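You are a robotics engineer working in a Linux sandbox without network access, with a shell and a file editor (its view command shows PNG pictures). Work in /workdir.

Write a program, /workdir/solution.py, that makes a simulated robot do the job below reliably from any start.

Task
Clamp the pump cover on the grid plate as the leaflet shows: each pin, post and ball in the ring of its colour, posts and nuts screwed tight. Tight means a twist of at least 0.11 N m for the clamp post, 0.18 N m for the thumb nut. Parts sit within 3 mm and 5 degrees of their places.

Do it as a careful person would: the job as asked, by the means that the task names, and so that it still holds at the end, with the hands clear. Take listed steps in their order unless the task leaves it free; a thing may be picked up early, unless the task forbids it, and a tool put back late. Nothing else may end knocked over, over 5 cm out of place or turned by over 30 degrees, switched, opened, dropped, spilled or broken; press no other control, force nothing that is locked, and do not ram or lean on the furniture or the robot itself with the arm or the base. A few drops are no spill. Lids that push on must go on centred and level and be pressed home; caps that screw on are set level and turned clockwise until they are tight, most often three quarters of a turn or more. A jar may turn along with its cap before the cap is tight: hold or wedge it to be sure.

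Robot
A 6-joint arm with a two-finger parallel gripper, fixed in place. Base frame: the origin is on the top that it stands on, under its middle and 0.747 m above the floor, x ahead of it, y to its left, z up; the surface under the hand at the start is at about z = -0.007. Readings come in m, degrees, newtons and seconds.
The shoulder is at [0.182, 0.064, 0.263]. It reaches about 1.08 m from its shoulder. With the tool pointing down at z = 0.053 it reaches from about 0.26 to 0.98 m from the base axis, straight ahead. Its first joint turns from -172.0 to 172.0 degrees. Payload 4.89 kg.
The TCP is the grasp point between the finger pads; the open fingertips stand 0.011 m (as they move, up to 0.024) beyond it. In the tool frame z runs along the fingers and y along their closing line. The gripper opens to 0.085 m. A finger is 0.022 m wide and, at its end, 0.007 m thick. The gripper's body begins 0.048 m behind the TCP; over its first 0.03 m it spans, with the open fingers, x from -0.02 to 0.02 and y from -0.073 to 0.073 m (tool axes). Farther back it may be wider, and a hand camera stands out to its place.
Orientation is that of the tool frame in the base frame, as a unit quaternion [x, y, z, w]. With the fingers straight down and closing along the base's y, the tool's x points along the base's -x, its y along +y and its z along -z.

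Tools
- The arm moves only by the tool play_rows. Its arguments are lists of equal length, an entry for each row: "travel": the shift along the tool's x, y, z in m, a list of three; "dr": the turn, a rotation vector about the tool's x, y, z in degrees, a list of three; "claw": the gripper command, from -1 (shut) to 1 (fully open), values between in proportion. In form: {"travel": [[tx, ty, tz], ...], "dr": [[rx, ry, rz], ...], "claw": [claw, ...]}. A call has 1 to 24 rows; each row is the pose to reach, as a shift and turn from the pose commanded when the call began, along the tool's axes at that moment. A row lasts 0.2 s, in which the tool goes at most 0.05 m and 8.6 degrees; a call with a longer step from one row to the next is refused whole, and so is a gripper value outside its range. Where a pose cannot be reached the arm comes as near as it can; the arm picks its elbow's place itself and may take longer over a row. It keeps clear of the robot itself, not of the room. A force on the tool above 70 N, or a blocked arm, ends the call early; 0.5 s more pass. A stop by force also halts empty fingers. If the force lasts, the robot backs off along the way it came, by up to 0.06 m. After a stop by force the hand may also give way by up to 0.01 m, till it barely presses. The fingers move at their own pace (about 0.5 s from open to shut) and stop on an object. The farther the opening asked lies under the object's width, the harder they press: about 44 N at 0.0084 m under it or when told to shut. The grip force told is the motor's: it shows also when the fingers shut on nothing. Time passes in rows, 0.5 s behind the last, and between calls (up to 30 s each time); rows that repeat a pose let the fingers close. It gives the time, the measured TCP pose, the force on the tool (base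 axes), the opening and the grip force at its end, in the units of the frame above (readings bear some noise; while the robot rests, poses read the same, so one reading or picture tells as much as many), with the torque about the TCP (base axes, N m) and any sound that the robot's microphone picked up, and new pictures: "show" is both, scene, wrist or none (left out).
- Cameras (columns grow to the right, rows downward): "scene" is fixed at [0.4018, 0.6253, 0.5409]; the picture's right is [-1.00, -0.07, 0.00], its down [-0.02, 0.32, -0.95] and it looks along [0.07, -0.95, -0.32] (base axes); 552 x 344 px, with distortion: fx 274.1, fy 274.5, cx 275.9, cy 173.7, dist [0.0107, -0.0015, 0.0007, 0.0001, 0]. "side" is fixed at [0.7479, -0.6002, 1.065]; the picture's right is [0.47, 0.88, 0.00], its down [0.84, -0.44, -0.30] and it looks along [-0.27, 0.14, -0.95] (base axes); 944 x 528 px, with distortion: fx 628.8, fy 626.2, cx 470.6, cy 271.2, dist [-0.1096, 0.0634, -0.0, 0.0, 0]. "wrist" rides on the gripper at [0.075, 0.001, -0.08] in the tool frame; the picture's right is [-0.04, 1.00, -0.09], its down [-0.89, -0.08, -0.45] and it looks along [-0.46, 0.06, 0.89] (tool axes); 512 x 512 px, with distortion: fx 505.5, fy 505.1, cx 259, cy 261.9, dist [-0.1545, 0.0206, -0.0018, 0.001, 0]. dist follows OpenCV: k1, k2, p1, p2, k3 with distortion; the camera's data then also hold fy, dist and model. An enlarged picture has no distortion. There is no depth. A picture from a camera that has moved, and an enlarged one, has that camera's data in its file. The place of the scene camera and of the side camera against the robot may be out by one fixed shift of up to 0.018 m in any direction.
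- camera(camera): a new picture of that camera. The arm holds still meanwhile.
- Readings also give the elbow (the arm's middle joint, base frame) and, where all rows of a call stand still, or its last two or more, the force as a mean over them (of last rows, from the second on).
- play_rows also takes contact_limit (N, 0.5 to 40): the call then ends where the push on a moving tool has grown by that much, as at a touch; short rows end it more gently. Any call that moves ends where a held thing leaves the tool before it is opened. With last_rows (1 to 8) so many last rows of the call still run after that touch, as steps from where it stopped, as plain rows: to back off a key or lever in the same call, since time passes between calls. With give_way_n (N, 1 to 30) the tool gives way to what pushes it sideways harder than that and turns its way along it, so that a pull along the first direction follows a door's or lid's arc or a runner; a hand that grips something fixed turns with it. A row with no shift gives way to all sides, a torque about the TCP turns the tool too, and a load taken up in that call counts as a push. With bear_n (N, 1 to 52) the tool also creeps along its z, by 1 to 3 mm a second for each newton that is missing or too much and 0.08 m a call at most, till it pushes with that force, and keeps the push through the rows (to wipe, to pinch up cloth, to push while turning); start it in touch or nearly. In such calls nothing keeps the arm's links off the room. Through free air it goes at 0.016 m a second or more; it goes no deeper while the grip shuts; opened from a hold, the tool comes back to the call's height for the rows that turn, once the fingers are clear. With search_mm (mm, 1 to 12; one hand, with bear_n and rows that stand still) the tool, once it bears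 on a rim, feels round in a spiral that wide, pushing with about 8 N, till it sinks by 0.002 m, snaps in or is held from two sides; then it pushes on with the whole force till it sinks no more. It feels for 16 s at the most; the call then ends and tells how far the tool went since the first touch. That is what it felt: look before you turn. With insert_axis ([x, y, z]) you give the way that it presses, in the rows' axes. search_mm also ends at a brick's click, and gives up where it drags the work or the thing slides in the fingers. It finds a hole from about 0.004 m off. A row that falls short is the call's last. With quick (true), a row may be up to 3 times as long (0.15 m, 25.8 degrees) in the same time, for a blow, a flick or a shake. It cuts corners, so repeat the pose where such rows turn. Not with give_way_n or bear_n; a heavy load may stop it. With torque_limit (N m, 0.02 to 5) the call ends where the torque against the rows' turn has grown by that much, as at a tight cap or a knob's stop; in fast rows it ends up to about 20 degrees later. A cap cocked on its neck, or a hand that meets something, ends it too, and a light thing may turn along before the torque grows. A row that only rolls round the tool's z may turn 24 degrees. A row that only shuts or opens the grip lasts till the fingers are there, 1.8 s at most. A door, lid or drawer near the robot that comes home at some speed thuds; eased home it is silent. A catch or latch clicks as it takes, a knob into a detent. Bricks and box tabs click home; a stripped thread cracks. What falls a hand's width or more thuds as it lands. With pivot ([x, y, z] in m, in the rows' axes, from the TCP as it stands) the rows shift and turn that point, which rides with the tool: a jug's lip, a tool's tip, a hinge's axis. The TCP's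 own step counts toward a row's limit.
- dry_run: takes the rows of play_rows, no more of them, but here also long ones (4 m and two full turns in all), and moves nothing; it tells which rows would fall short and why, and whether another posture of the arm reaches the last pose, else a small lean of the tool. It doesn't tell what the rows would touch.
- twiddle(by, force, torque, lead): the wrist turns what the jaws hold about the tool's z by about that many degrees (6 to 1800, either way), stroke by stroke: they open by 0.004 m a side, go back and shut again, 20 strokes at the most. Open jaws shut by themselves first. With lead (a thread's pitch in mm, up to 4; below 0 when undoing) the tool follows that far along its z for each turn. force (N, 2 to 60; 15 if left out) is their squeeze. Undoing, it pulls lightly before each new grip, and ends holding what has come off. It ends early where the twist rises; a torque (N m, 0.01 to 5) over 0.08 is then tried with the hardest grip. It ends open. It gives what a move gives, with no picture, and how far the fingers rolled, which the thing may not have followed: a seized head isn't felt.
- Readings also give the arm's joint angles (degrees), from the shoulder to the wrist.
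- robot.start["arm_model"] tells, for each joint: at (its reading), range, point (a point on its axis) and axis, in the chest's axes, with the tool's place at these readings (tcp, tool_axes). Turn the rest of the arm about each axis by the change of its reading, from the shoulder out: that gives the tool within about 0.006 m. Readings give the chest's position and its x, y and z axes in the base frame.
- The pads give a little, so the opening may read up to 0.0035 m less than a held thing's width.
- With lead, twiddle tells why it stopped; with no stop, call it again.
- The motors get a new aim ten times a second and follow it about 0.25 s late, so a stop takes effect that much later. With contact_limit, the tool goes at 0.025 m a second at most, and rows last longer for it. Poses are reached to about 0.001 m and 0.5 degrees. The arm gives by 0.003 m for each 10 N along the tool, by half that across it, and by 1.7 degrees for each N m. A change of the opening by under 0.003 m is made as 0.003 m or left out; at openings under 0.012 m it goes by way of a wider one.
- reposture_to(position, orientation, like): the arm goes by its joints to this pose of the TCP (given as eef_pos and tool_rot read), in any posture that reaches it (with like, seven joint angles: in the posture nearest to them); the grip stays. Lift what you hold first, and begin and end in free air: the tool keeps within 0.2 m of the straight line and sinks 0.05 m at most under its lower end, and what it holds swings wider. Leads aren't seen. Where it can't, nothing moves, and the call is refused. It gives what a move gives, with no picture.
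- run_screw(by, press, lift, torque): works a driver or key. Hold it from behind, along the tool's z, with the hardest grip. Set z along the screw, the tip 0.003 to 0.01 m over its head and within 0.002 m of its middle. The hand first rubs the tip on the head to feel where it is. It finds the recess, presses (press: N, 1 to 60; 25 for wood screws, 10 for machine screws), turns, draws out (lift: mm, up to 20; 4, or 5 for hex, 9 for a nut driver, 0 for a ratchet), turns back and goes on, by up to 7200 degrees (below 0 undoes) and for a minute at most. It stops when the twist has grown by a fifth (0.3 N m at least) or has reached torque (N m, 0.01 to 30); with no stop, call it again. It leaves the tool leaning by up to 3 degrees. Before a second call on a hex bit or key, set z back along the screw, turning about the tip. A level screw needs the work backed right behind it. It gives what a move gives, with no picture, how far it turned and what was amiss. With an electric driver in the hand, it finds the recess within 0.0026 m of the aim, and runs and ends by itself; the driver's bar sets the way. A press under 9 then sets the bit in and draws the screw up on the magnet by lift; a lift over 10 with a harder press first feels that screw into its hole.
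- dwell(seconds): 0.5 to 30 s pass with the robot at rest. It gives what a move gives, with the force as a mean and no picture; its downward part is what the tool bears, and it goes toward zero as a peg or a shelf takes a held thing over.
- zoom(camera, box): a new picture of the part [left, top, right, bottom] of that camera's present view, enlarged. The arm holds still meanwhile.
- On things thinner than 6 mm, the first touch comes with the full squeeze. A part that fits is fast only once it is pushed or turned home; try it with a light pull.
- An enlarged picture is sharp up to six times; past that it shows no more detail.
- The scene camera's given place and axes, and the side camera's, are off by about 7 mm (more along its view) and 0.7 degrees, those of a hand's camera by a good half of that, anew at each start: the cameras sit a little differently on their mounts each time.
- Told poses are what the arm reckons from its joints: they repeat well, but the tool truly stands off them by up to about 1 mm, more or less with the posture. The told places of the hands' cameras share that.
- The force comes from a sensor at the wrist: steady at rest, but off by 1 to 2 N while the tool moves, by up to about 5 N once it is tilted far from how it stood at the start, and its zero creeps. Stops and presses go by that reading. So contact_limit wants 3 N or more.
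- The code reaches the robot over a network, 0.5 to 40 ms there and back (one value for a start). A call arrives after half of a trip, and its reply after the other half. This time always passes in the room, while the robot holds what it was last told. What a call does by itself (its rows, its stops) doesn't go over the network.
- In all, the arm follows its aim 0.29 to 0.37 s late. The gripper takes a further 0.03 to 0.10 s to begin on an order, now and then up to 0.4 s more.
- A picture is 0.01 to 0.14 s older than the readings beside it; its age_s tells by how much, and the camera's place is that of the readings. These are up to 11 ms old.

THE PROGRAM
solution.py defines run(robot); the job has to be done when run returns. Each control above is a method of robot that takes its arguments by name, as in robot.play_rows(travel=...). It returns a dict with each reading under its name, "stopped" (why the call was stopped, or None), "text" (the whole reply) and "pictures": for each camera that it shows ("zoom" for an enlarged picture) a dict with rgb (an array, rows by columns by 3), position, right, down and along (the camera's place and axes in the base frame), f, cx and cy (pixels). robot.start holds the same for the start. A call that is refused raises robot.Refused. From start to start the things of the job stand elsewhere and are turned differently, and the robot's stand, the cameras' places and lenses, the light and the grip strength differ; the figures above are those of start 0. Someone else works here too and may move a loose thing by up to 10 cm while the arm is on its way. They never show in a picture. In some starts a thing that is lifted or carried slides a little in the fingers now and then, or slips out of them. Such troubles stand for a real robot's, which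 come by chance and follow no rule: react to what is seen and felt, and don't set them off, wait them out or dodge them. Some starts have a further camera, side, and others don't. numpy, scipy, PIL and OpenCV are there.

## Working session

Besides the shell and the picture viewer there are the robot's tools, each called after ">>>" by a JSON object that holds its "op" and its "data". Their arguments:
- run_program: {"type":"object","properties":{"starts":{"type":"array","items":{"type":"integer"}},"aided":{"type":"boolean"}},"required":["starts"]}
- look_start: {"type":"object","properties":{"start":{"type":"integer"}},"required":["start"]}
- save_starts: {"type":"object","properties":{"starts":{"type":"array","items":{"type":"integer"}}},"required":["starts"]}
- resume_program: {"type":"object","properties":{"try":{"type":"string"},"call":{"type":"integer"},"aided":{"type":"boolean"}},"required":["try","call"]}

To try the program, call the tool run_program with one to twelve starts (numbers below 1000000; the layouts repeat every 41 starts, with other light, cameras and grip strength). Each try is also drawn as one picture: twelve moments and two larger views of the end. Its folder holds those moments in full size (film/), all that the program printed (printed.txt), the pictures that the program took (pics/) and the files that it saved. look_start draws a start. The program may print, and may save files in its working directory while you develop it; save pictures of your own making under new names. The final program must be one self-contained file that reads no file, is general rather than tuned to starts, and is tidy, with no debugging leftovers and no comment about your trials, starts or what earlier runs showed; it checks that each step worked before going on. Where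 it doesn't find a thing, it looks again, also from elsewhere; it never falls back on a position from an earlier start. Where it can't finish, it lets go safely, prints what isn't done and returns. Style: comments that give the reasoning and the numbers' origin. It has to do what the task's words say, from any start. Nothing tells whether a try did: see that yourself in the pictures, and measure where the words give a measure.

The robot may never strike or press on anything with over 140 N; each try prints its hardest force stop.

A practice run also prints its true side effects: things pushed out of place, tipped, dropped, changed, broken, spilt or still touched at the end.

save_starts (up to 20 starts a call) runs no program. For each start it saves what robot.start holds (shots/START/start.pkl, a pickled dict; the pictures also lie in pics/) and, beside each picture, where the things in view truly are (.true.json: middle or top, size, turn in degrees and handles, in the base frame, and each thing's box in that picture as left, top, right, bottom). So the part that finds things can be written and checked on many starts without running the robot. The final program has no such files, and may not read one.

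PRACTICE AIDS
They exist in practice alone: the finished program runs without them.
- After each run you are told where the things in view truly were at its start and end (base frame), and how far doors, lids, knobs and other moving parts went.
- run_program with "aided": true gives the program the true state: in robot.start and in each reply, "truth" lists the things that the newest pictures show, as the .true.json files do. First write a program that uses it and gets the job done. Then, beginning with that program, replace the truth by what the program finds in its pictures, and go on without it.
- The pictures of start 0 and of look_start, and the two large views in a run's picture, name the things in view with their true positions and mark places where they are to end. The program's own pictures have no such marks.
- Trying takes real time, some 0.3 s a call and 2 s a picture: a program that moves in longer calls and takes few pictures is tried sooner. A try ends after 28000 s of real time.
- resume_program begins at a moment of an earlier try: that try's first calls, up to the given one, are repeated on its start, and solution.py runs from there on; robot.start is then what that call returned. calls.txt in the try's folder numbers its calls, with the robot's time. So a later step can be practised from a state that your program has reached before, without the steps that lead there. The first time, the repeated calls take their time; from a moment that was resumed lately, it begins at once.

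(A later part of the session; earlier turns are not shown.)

View /workdir/view/a.png

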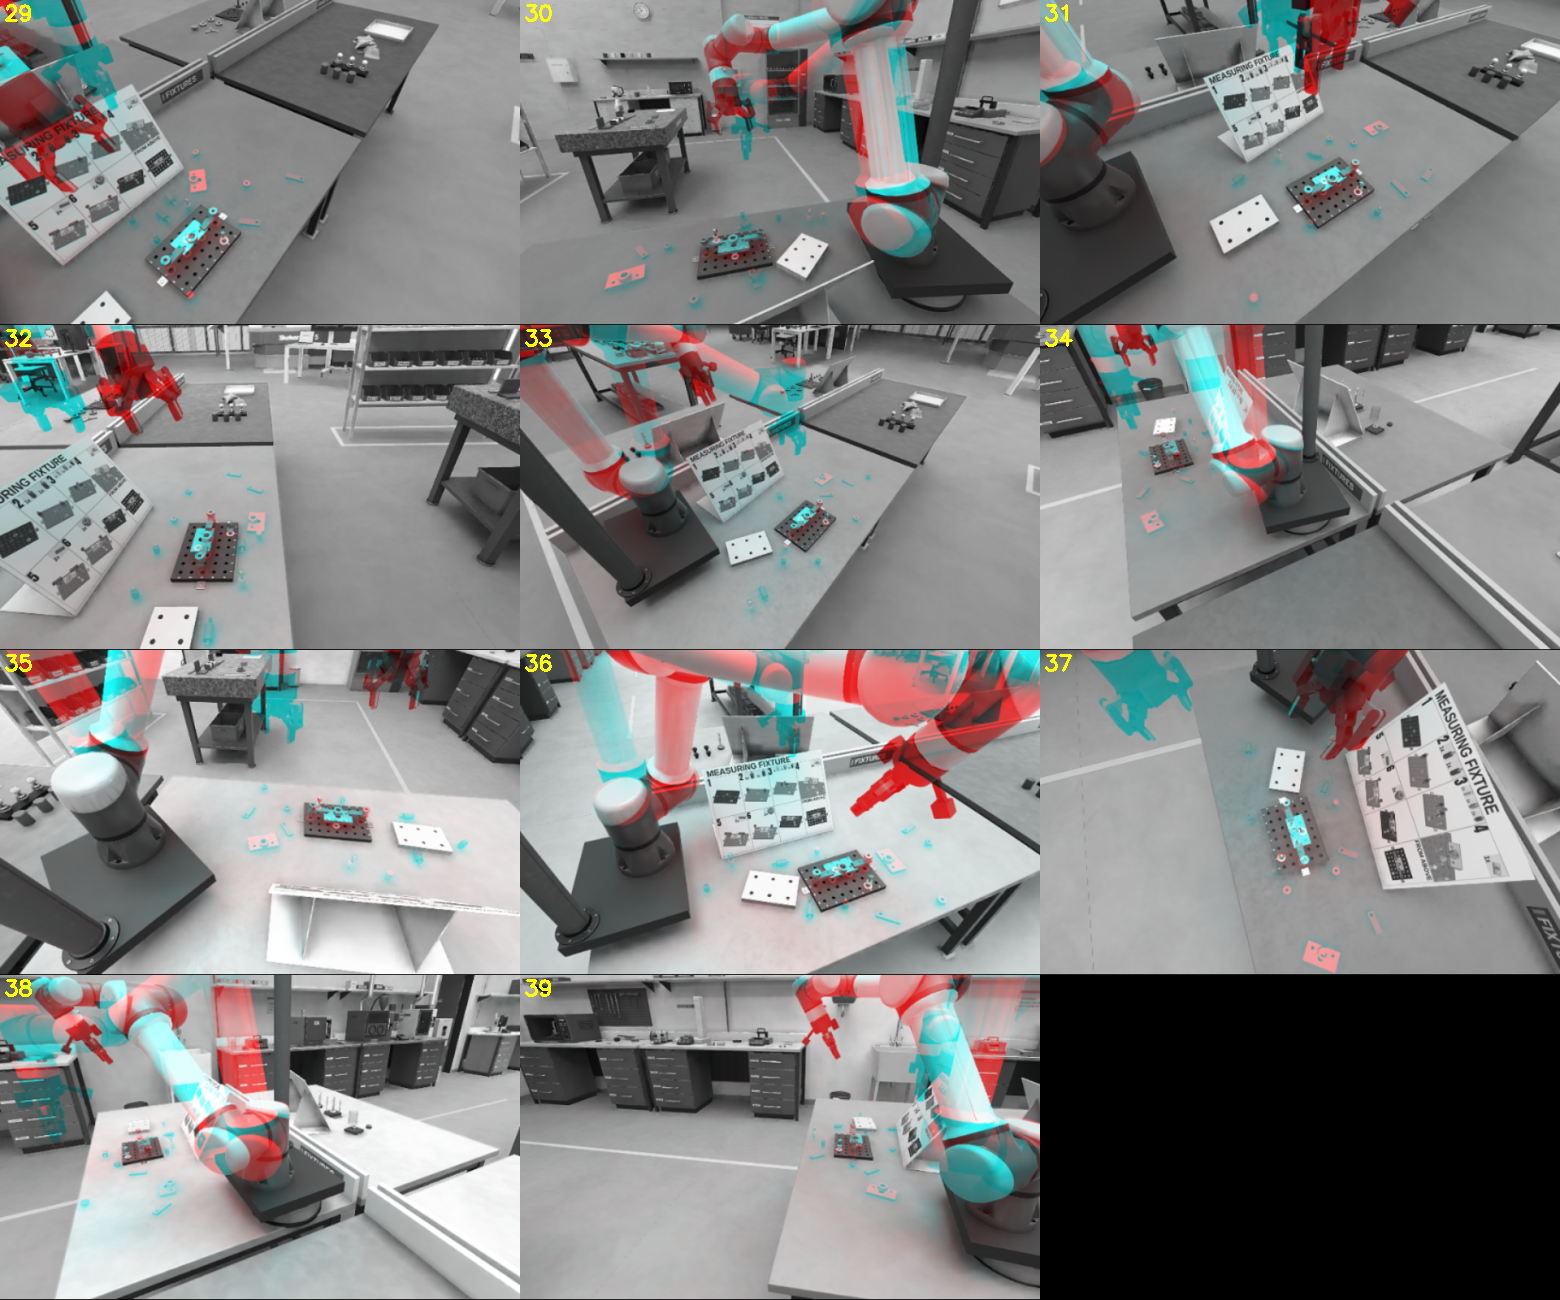

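View /workdir/view/b.png

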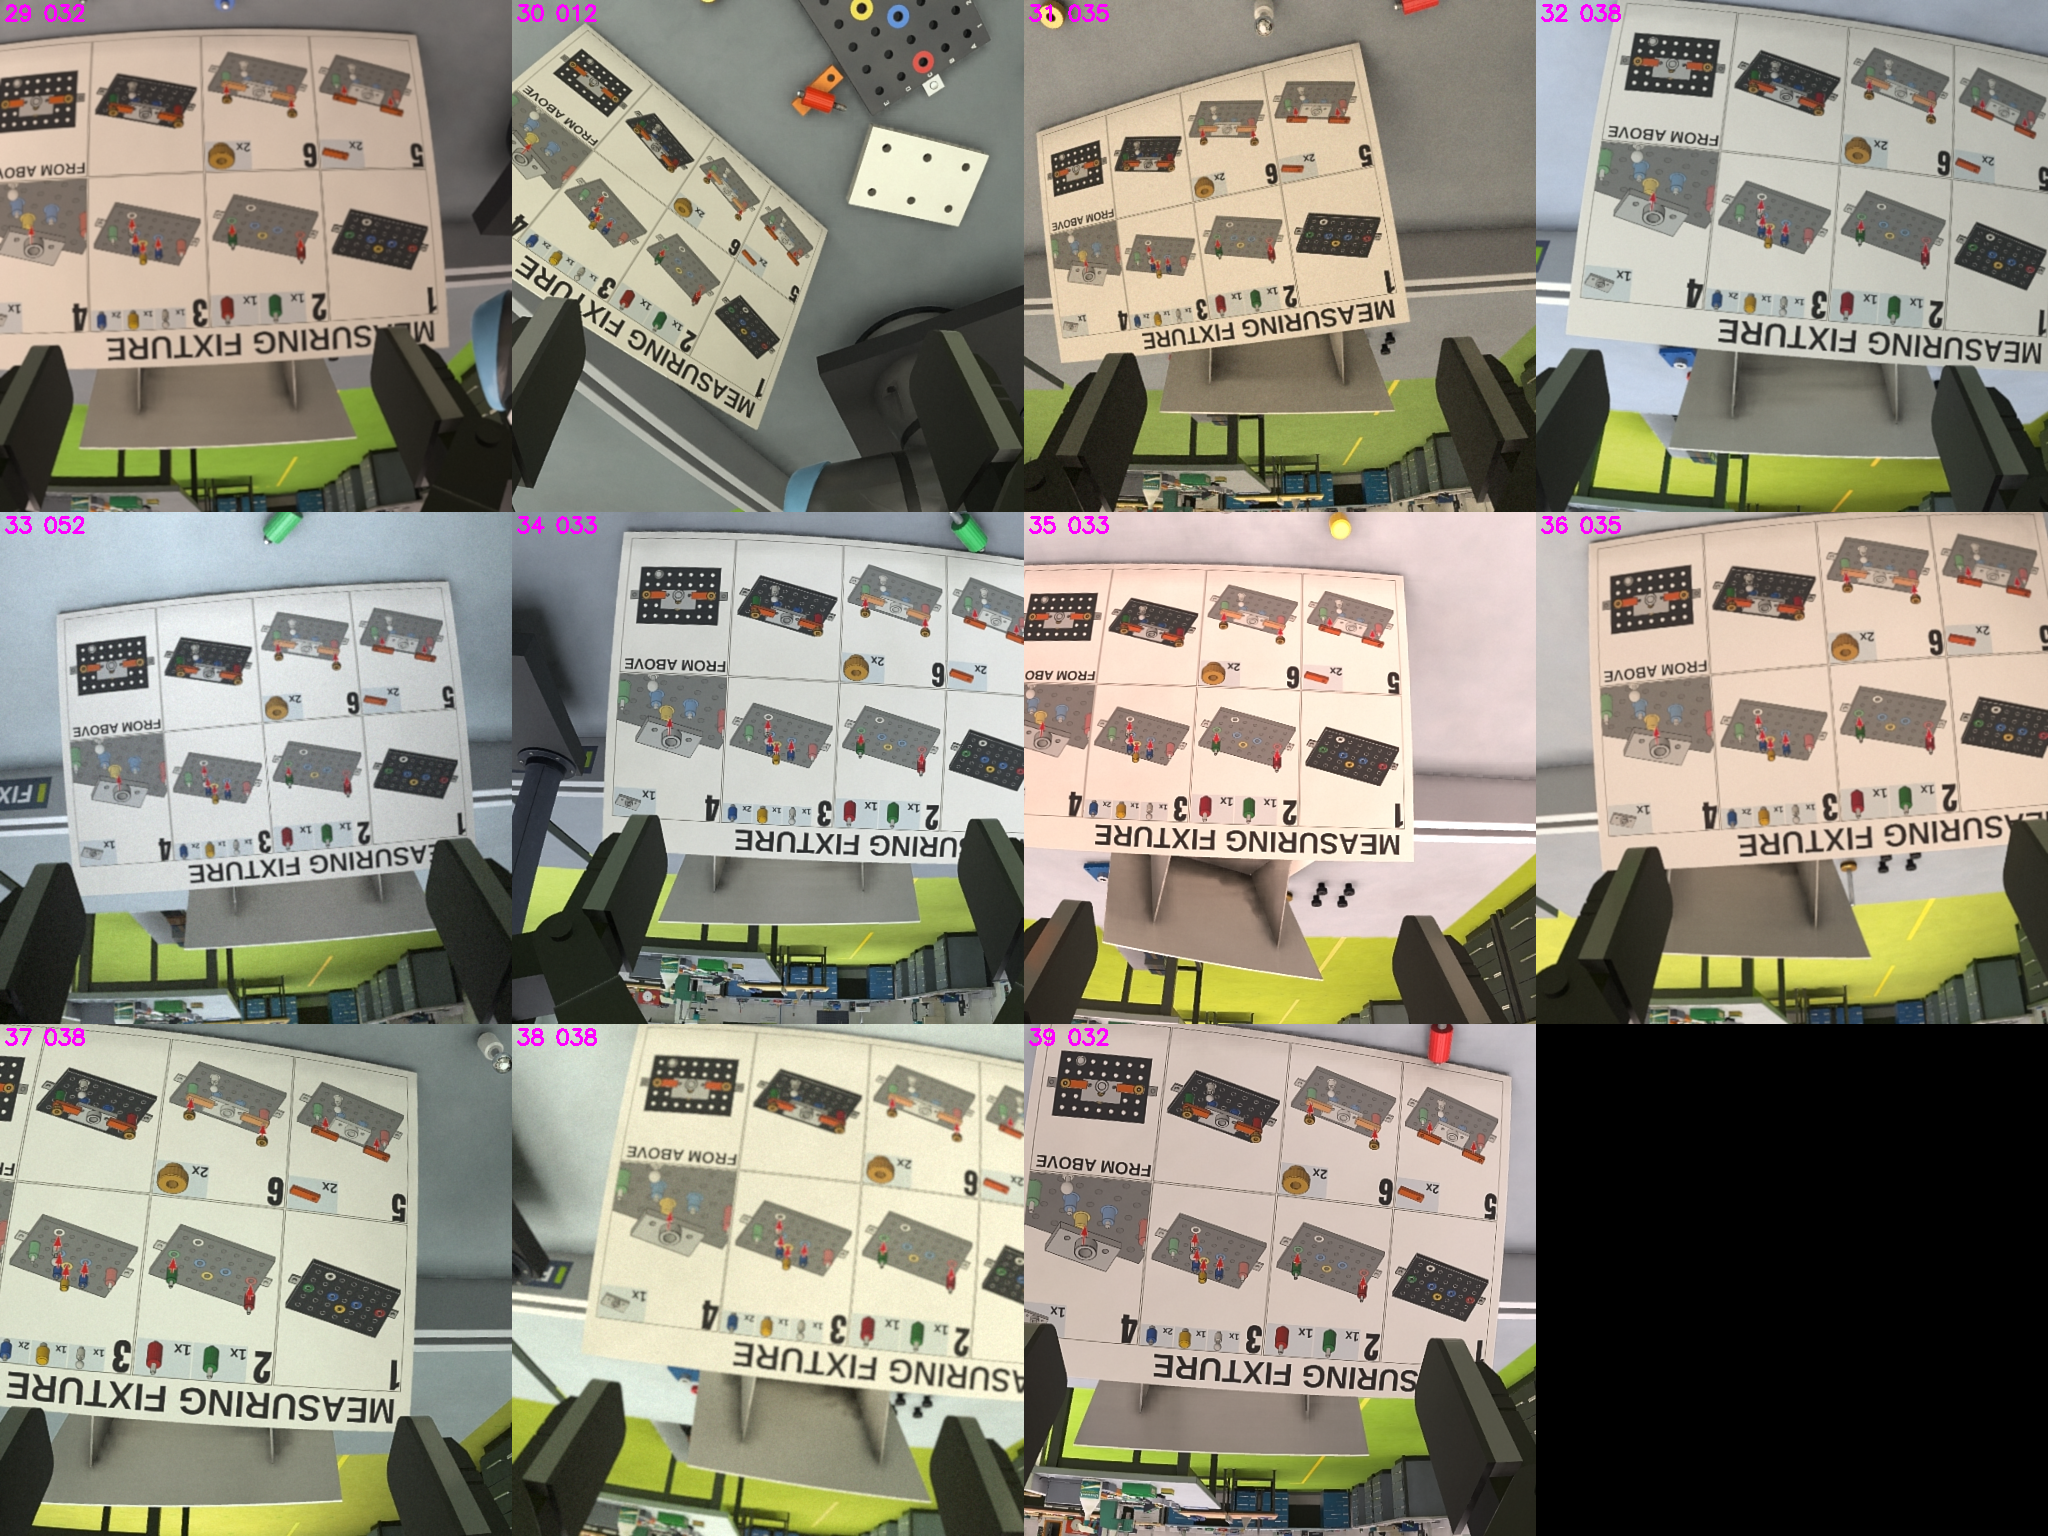

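```bash
cd /workdir && export OMP_NUM_THREADS=1 OPENBLAS_NUM_THREADS=1 && for s in 35 37 38 39; do echo "== $s"; awk 'NF>4' runs/036_start$s/calls.txt | grep -v -i "force on the tool changed\|twist at\|it sank" | cut -c1-170 | head -8; done; cat > t12.py <<'E'
import cv2,glob,numpy as np
ims=[]
for s in range(29,40):
    fs=sorted(glob.glob(f'runs/036_start{s}/pics/*zoom*.png'))[-4:]
    m=np.vstack([np.hstack([cv2.resize(cv2.imread(f),(200,200),interpolation=cv2.INTER_AREA) for f in fs[i:i+2]]) for i in (0,2)])
    m=cv2.copyMakeBorder(m,3,3,3,3,cv2.BORDER_CONSTANT,value=(255,255,255)); cv2.putText(m,str(s),(6,24),0,0.7,(255,0,255),2); ims.append(m)
ims.append(ims[0]*0)
cv2.imwrite('view/a.png',np.vstack([np.hstack(ims[i:i+4]) for i in range(0,12,4)]))
E
python3 t12.py; cmp solution.py runs/036_start39/solution.py && echo "solution.py is the file that was run"
```

```text
== 35
== 37
== 38
== 39
solution.py is the file that was run
```

View /workdir/view/a.png

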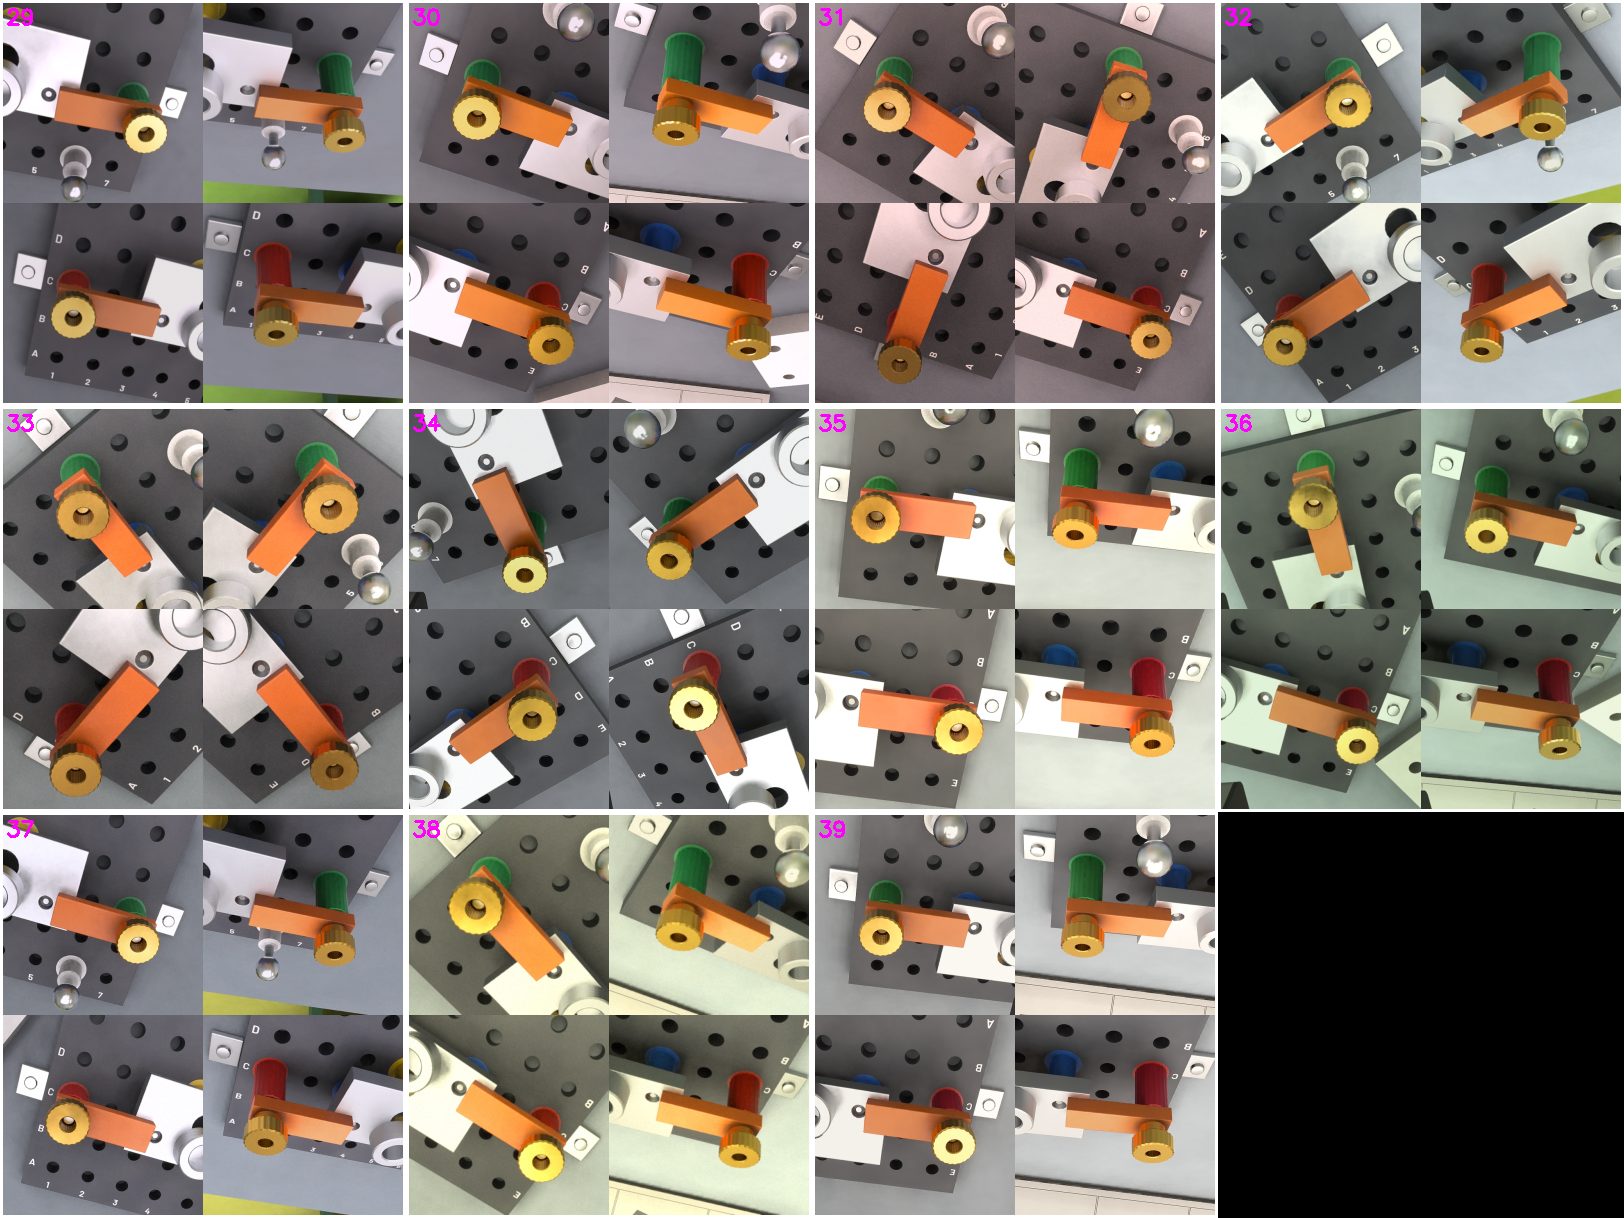

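```bash
cd /workdir && cat > t13.py <<'E'
import cv2,glob,numpy as np,re,json
rows=[]
for s in (35,38,39):
    fs=sorted(f for f in glob.glob(f'runs/036_start{s}/pics/*.png') if 'wrist' in f or 'zoom' in f)
    z=''.join('z' if 'zoom' in f else 'w' for f in fs)
    m=list(re.finditer('z(w{5,})z',z))[-1]; i,j=m.start(),m.end()-1
    n=int(re.search(r'/(\d+)_[^/]*$',fs[i])[1]); print(s,fs[i],''.join(open(f'runs/036_start{s}/calls.txt').readlines()[n-3:n+12]).replace(' s play_rows\n','; '))
    ims=[]
    for f in (fs[i-1],fs[i],fs[j],fs[j+1]):
        im=cv2.resize(cv2.imread(f),(256,256)); cv2.putText(im,f'{s} '+f.split('/')[-1][:3],(4,18),0,0.6,(255,0,255),2); ims.append(im)
    rows.append(np.hstack(ims))
cv2.imwrite('view/a.png',np.vstack(rows))
E
python3 t13.py
```

```text
35 runs/036_start35/pics/285_zoom.png 283 683.2 s zoom
284 687.7; 285 687.7 s zoom
286 688.7; 287 690.2; 288 691.5; 289 692.8; 290 694.3; 291 698.4; 292 698.5 s zoom
293 700.0; 294 701.3; 295 703.4; 296 704.5; 297 705.8; 
38 runs/036_start38/pics/553_zoom.png 551 1347.0; 552 1348.4; 553 1353.9; 554 1357.6; 555 1357.6 s zoom
556 1359.0; 557 1360.1; 558 1361.4; 559 1374.5; 560 1375.5; 561 1376.8; 562 1378.4; 563 1383.1; 564 1383.1 s zoom
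565 1384.1; 
39 runs/036_start39/pics/380_zoom.png 378 867.4; 379 867.4 s zoom
380 867.5 s dry_run
381 872.4; 382 872.4 s zoom
383 874.3 s dry_run
384 877.8; 385 877.9 s zoom
386 877.9 s dry_run
387 881.9; 388 881.9 s zoom
389 882.6 s dry_run
390 888.4; 391 888.4 s dry_run
392 890.5; 
```

View /workdir/view/a.png

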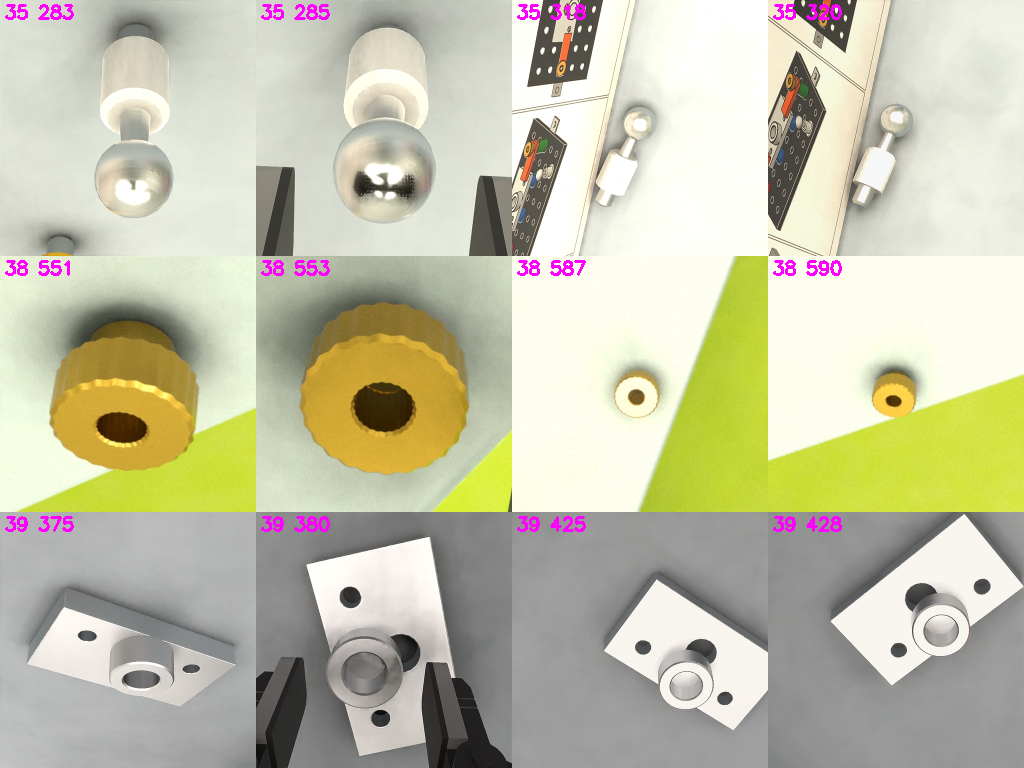

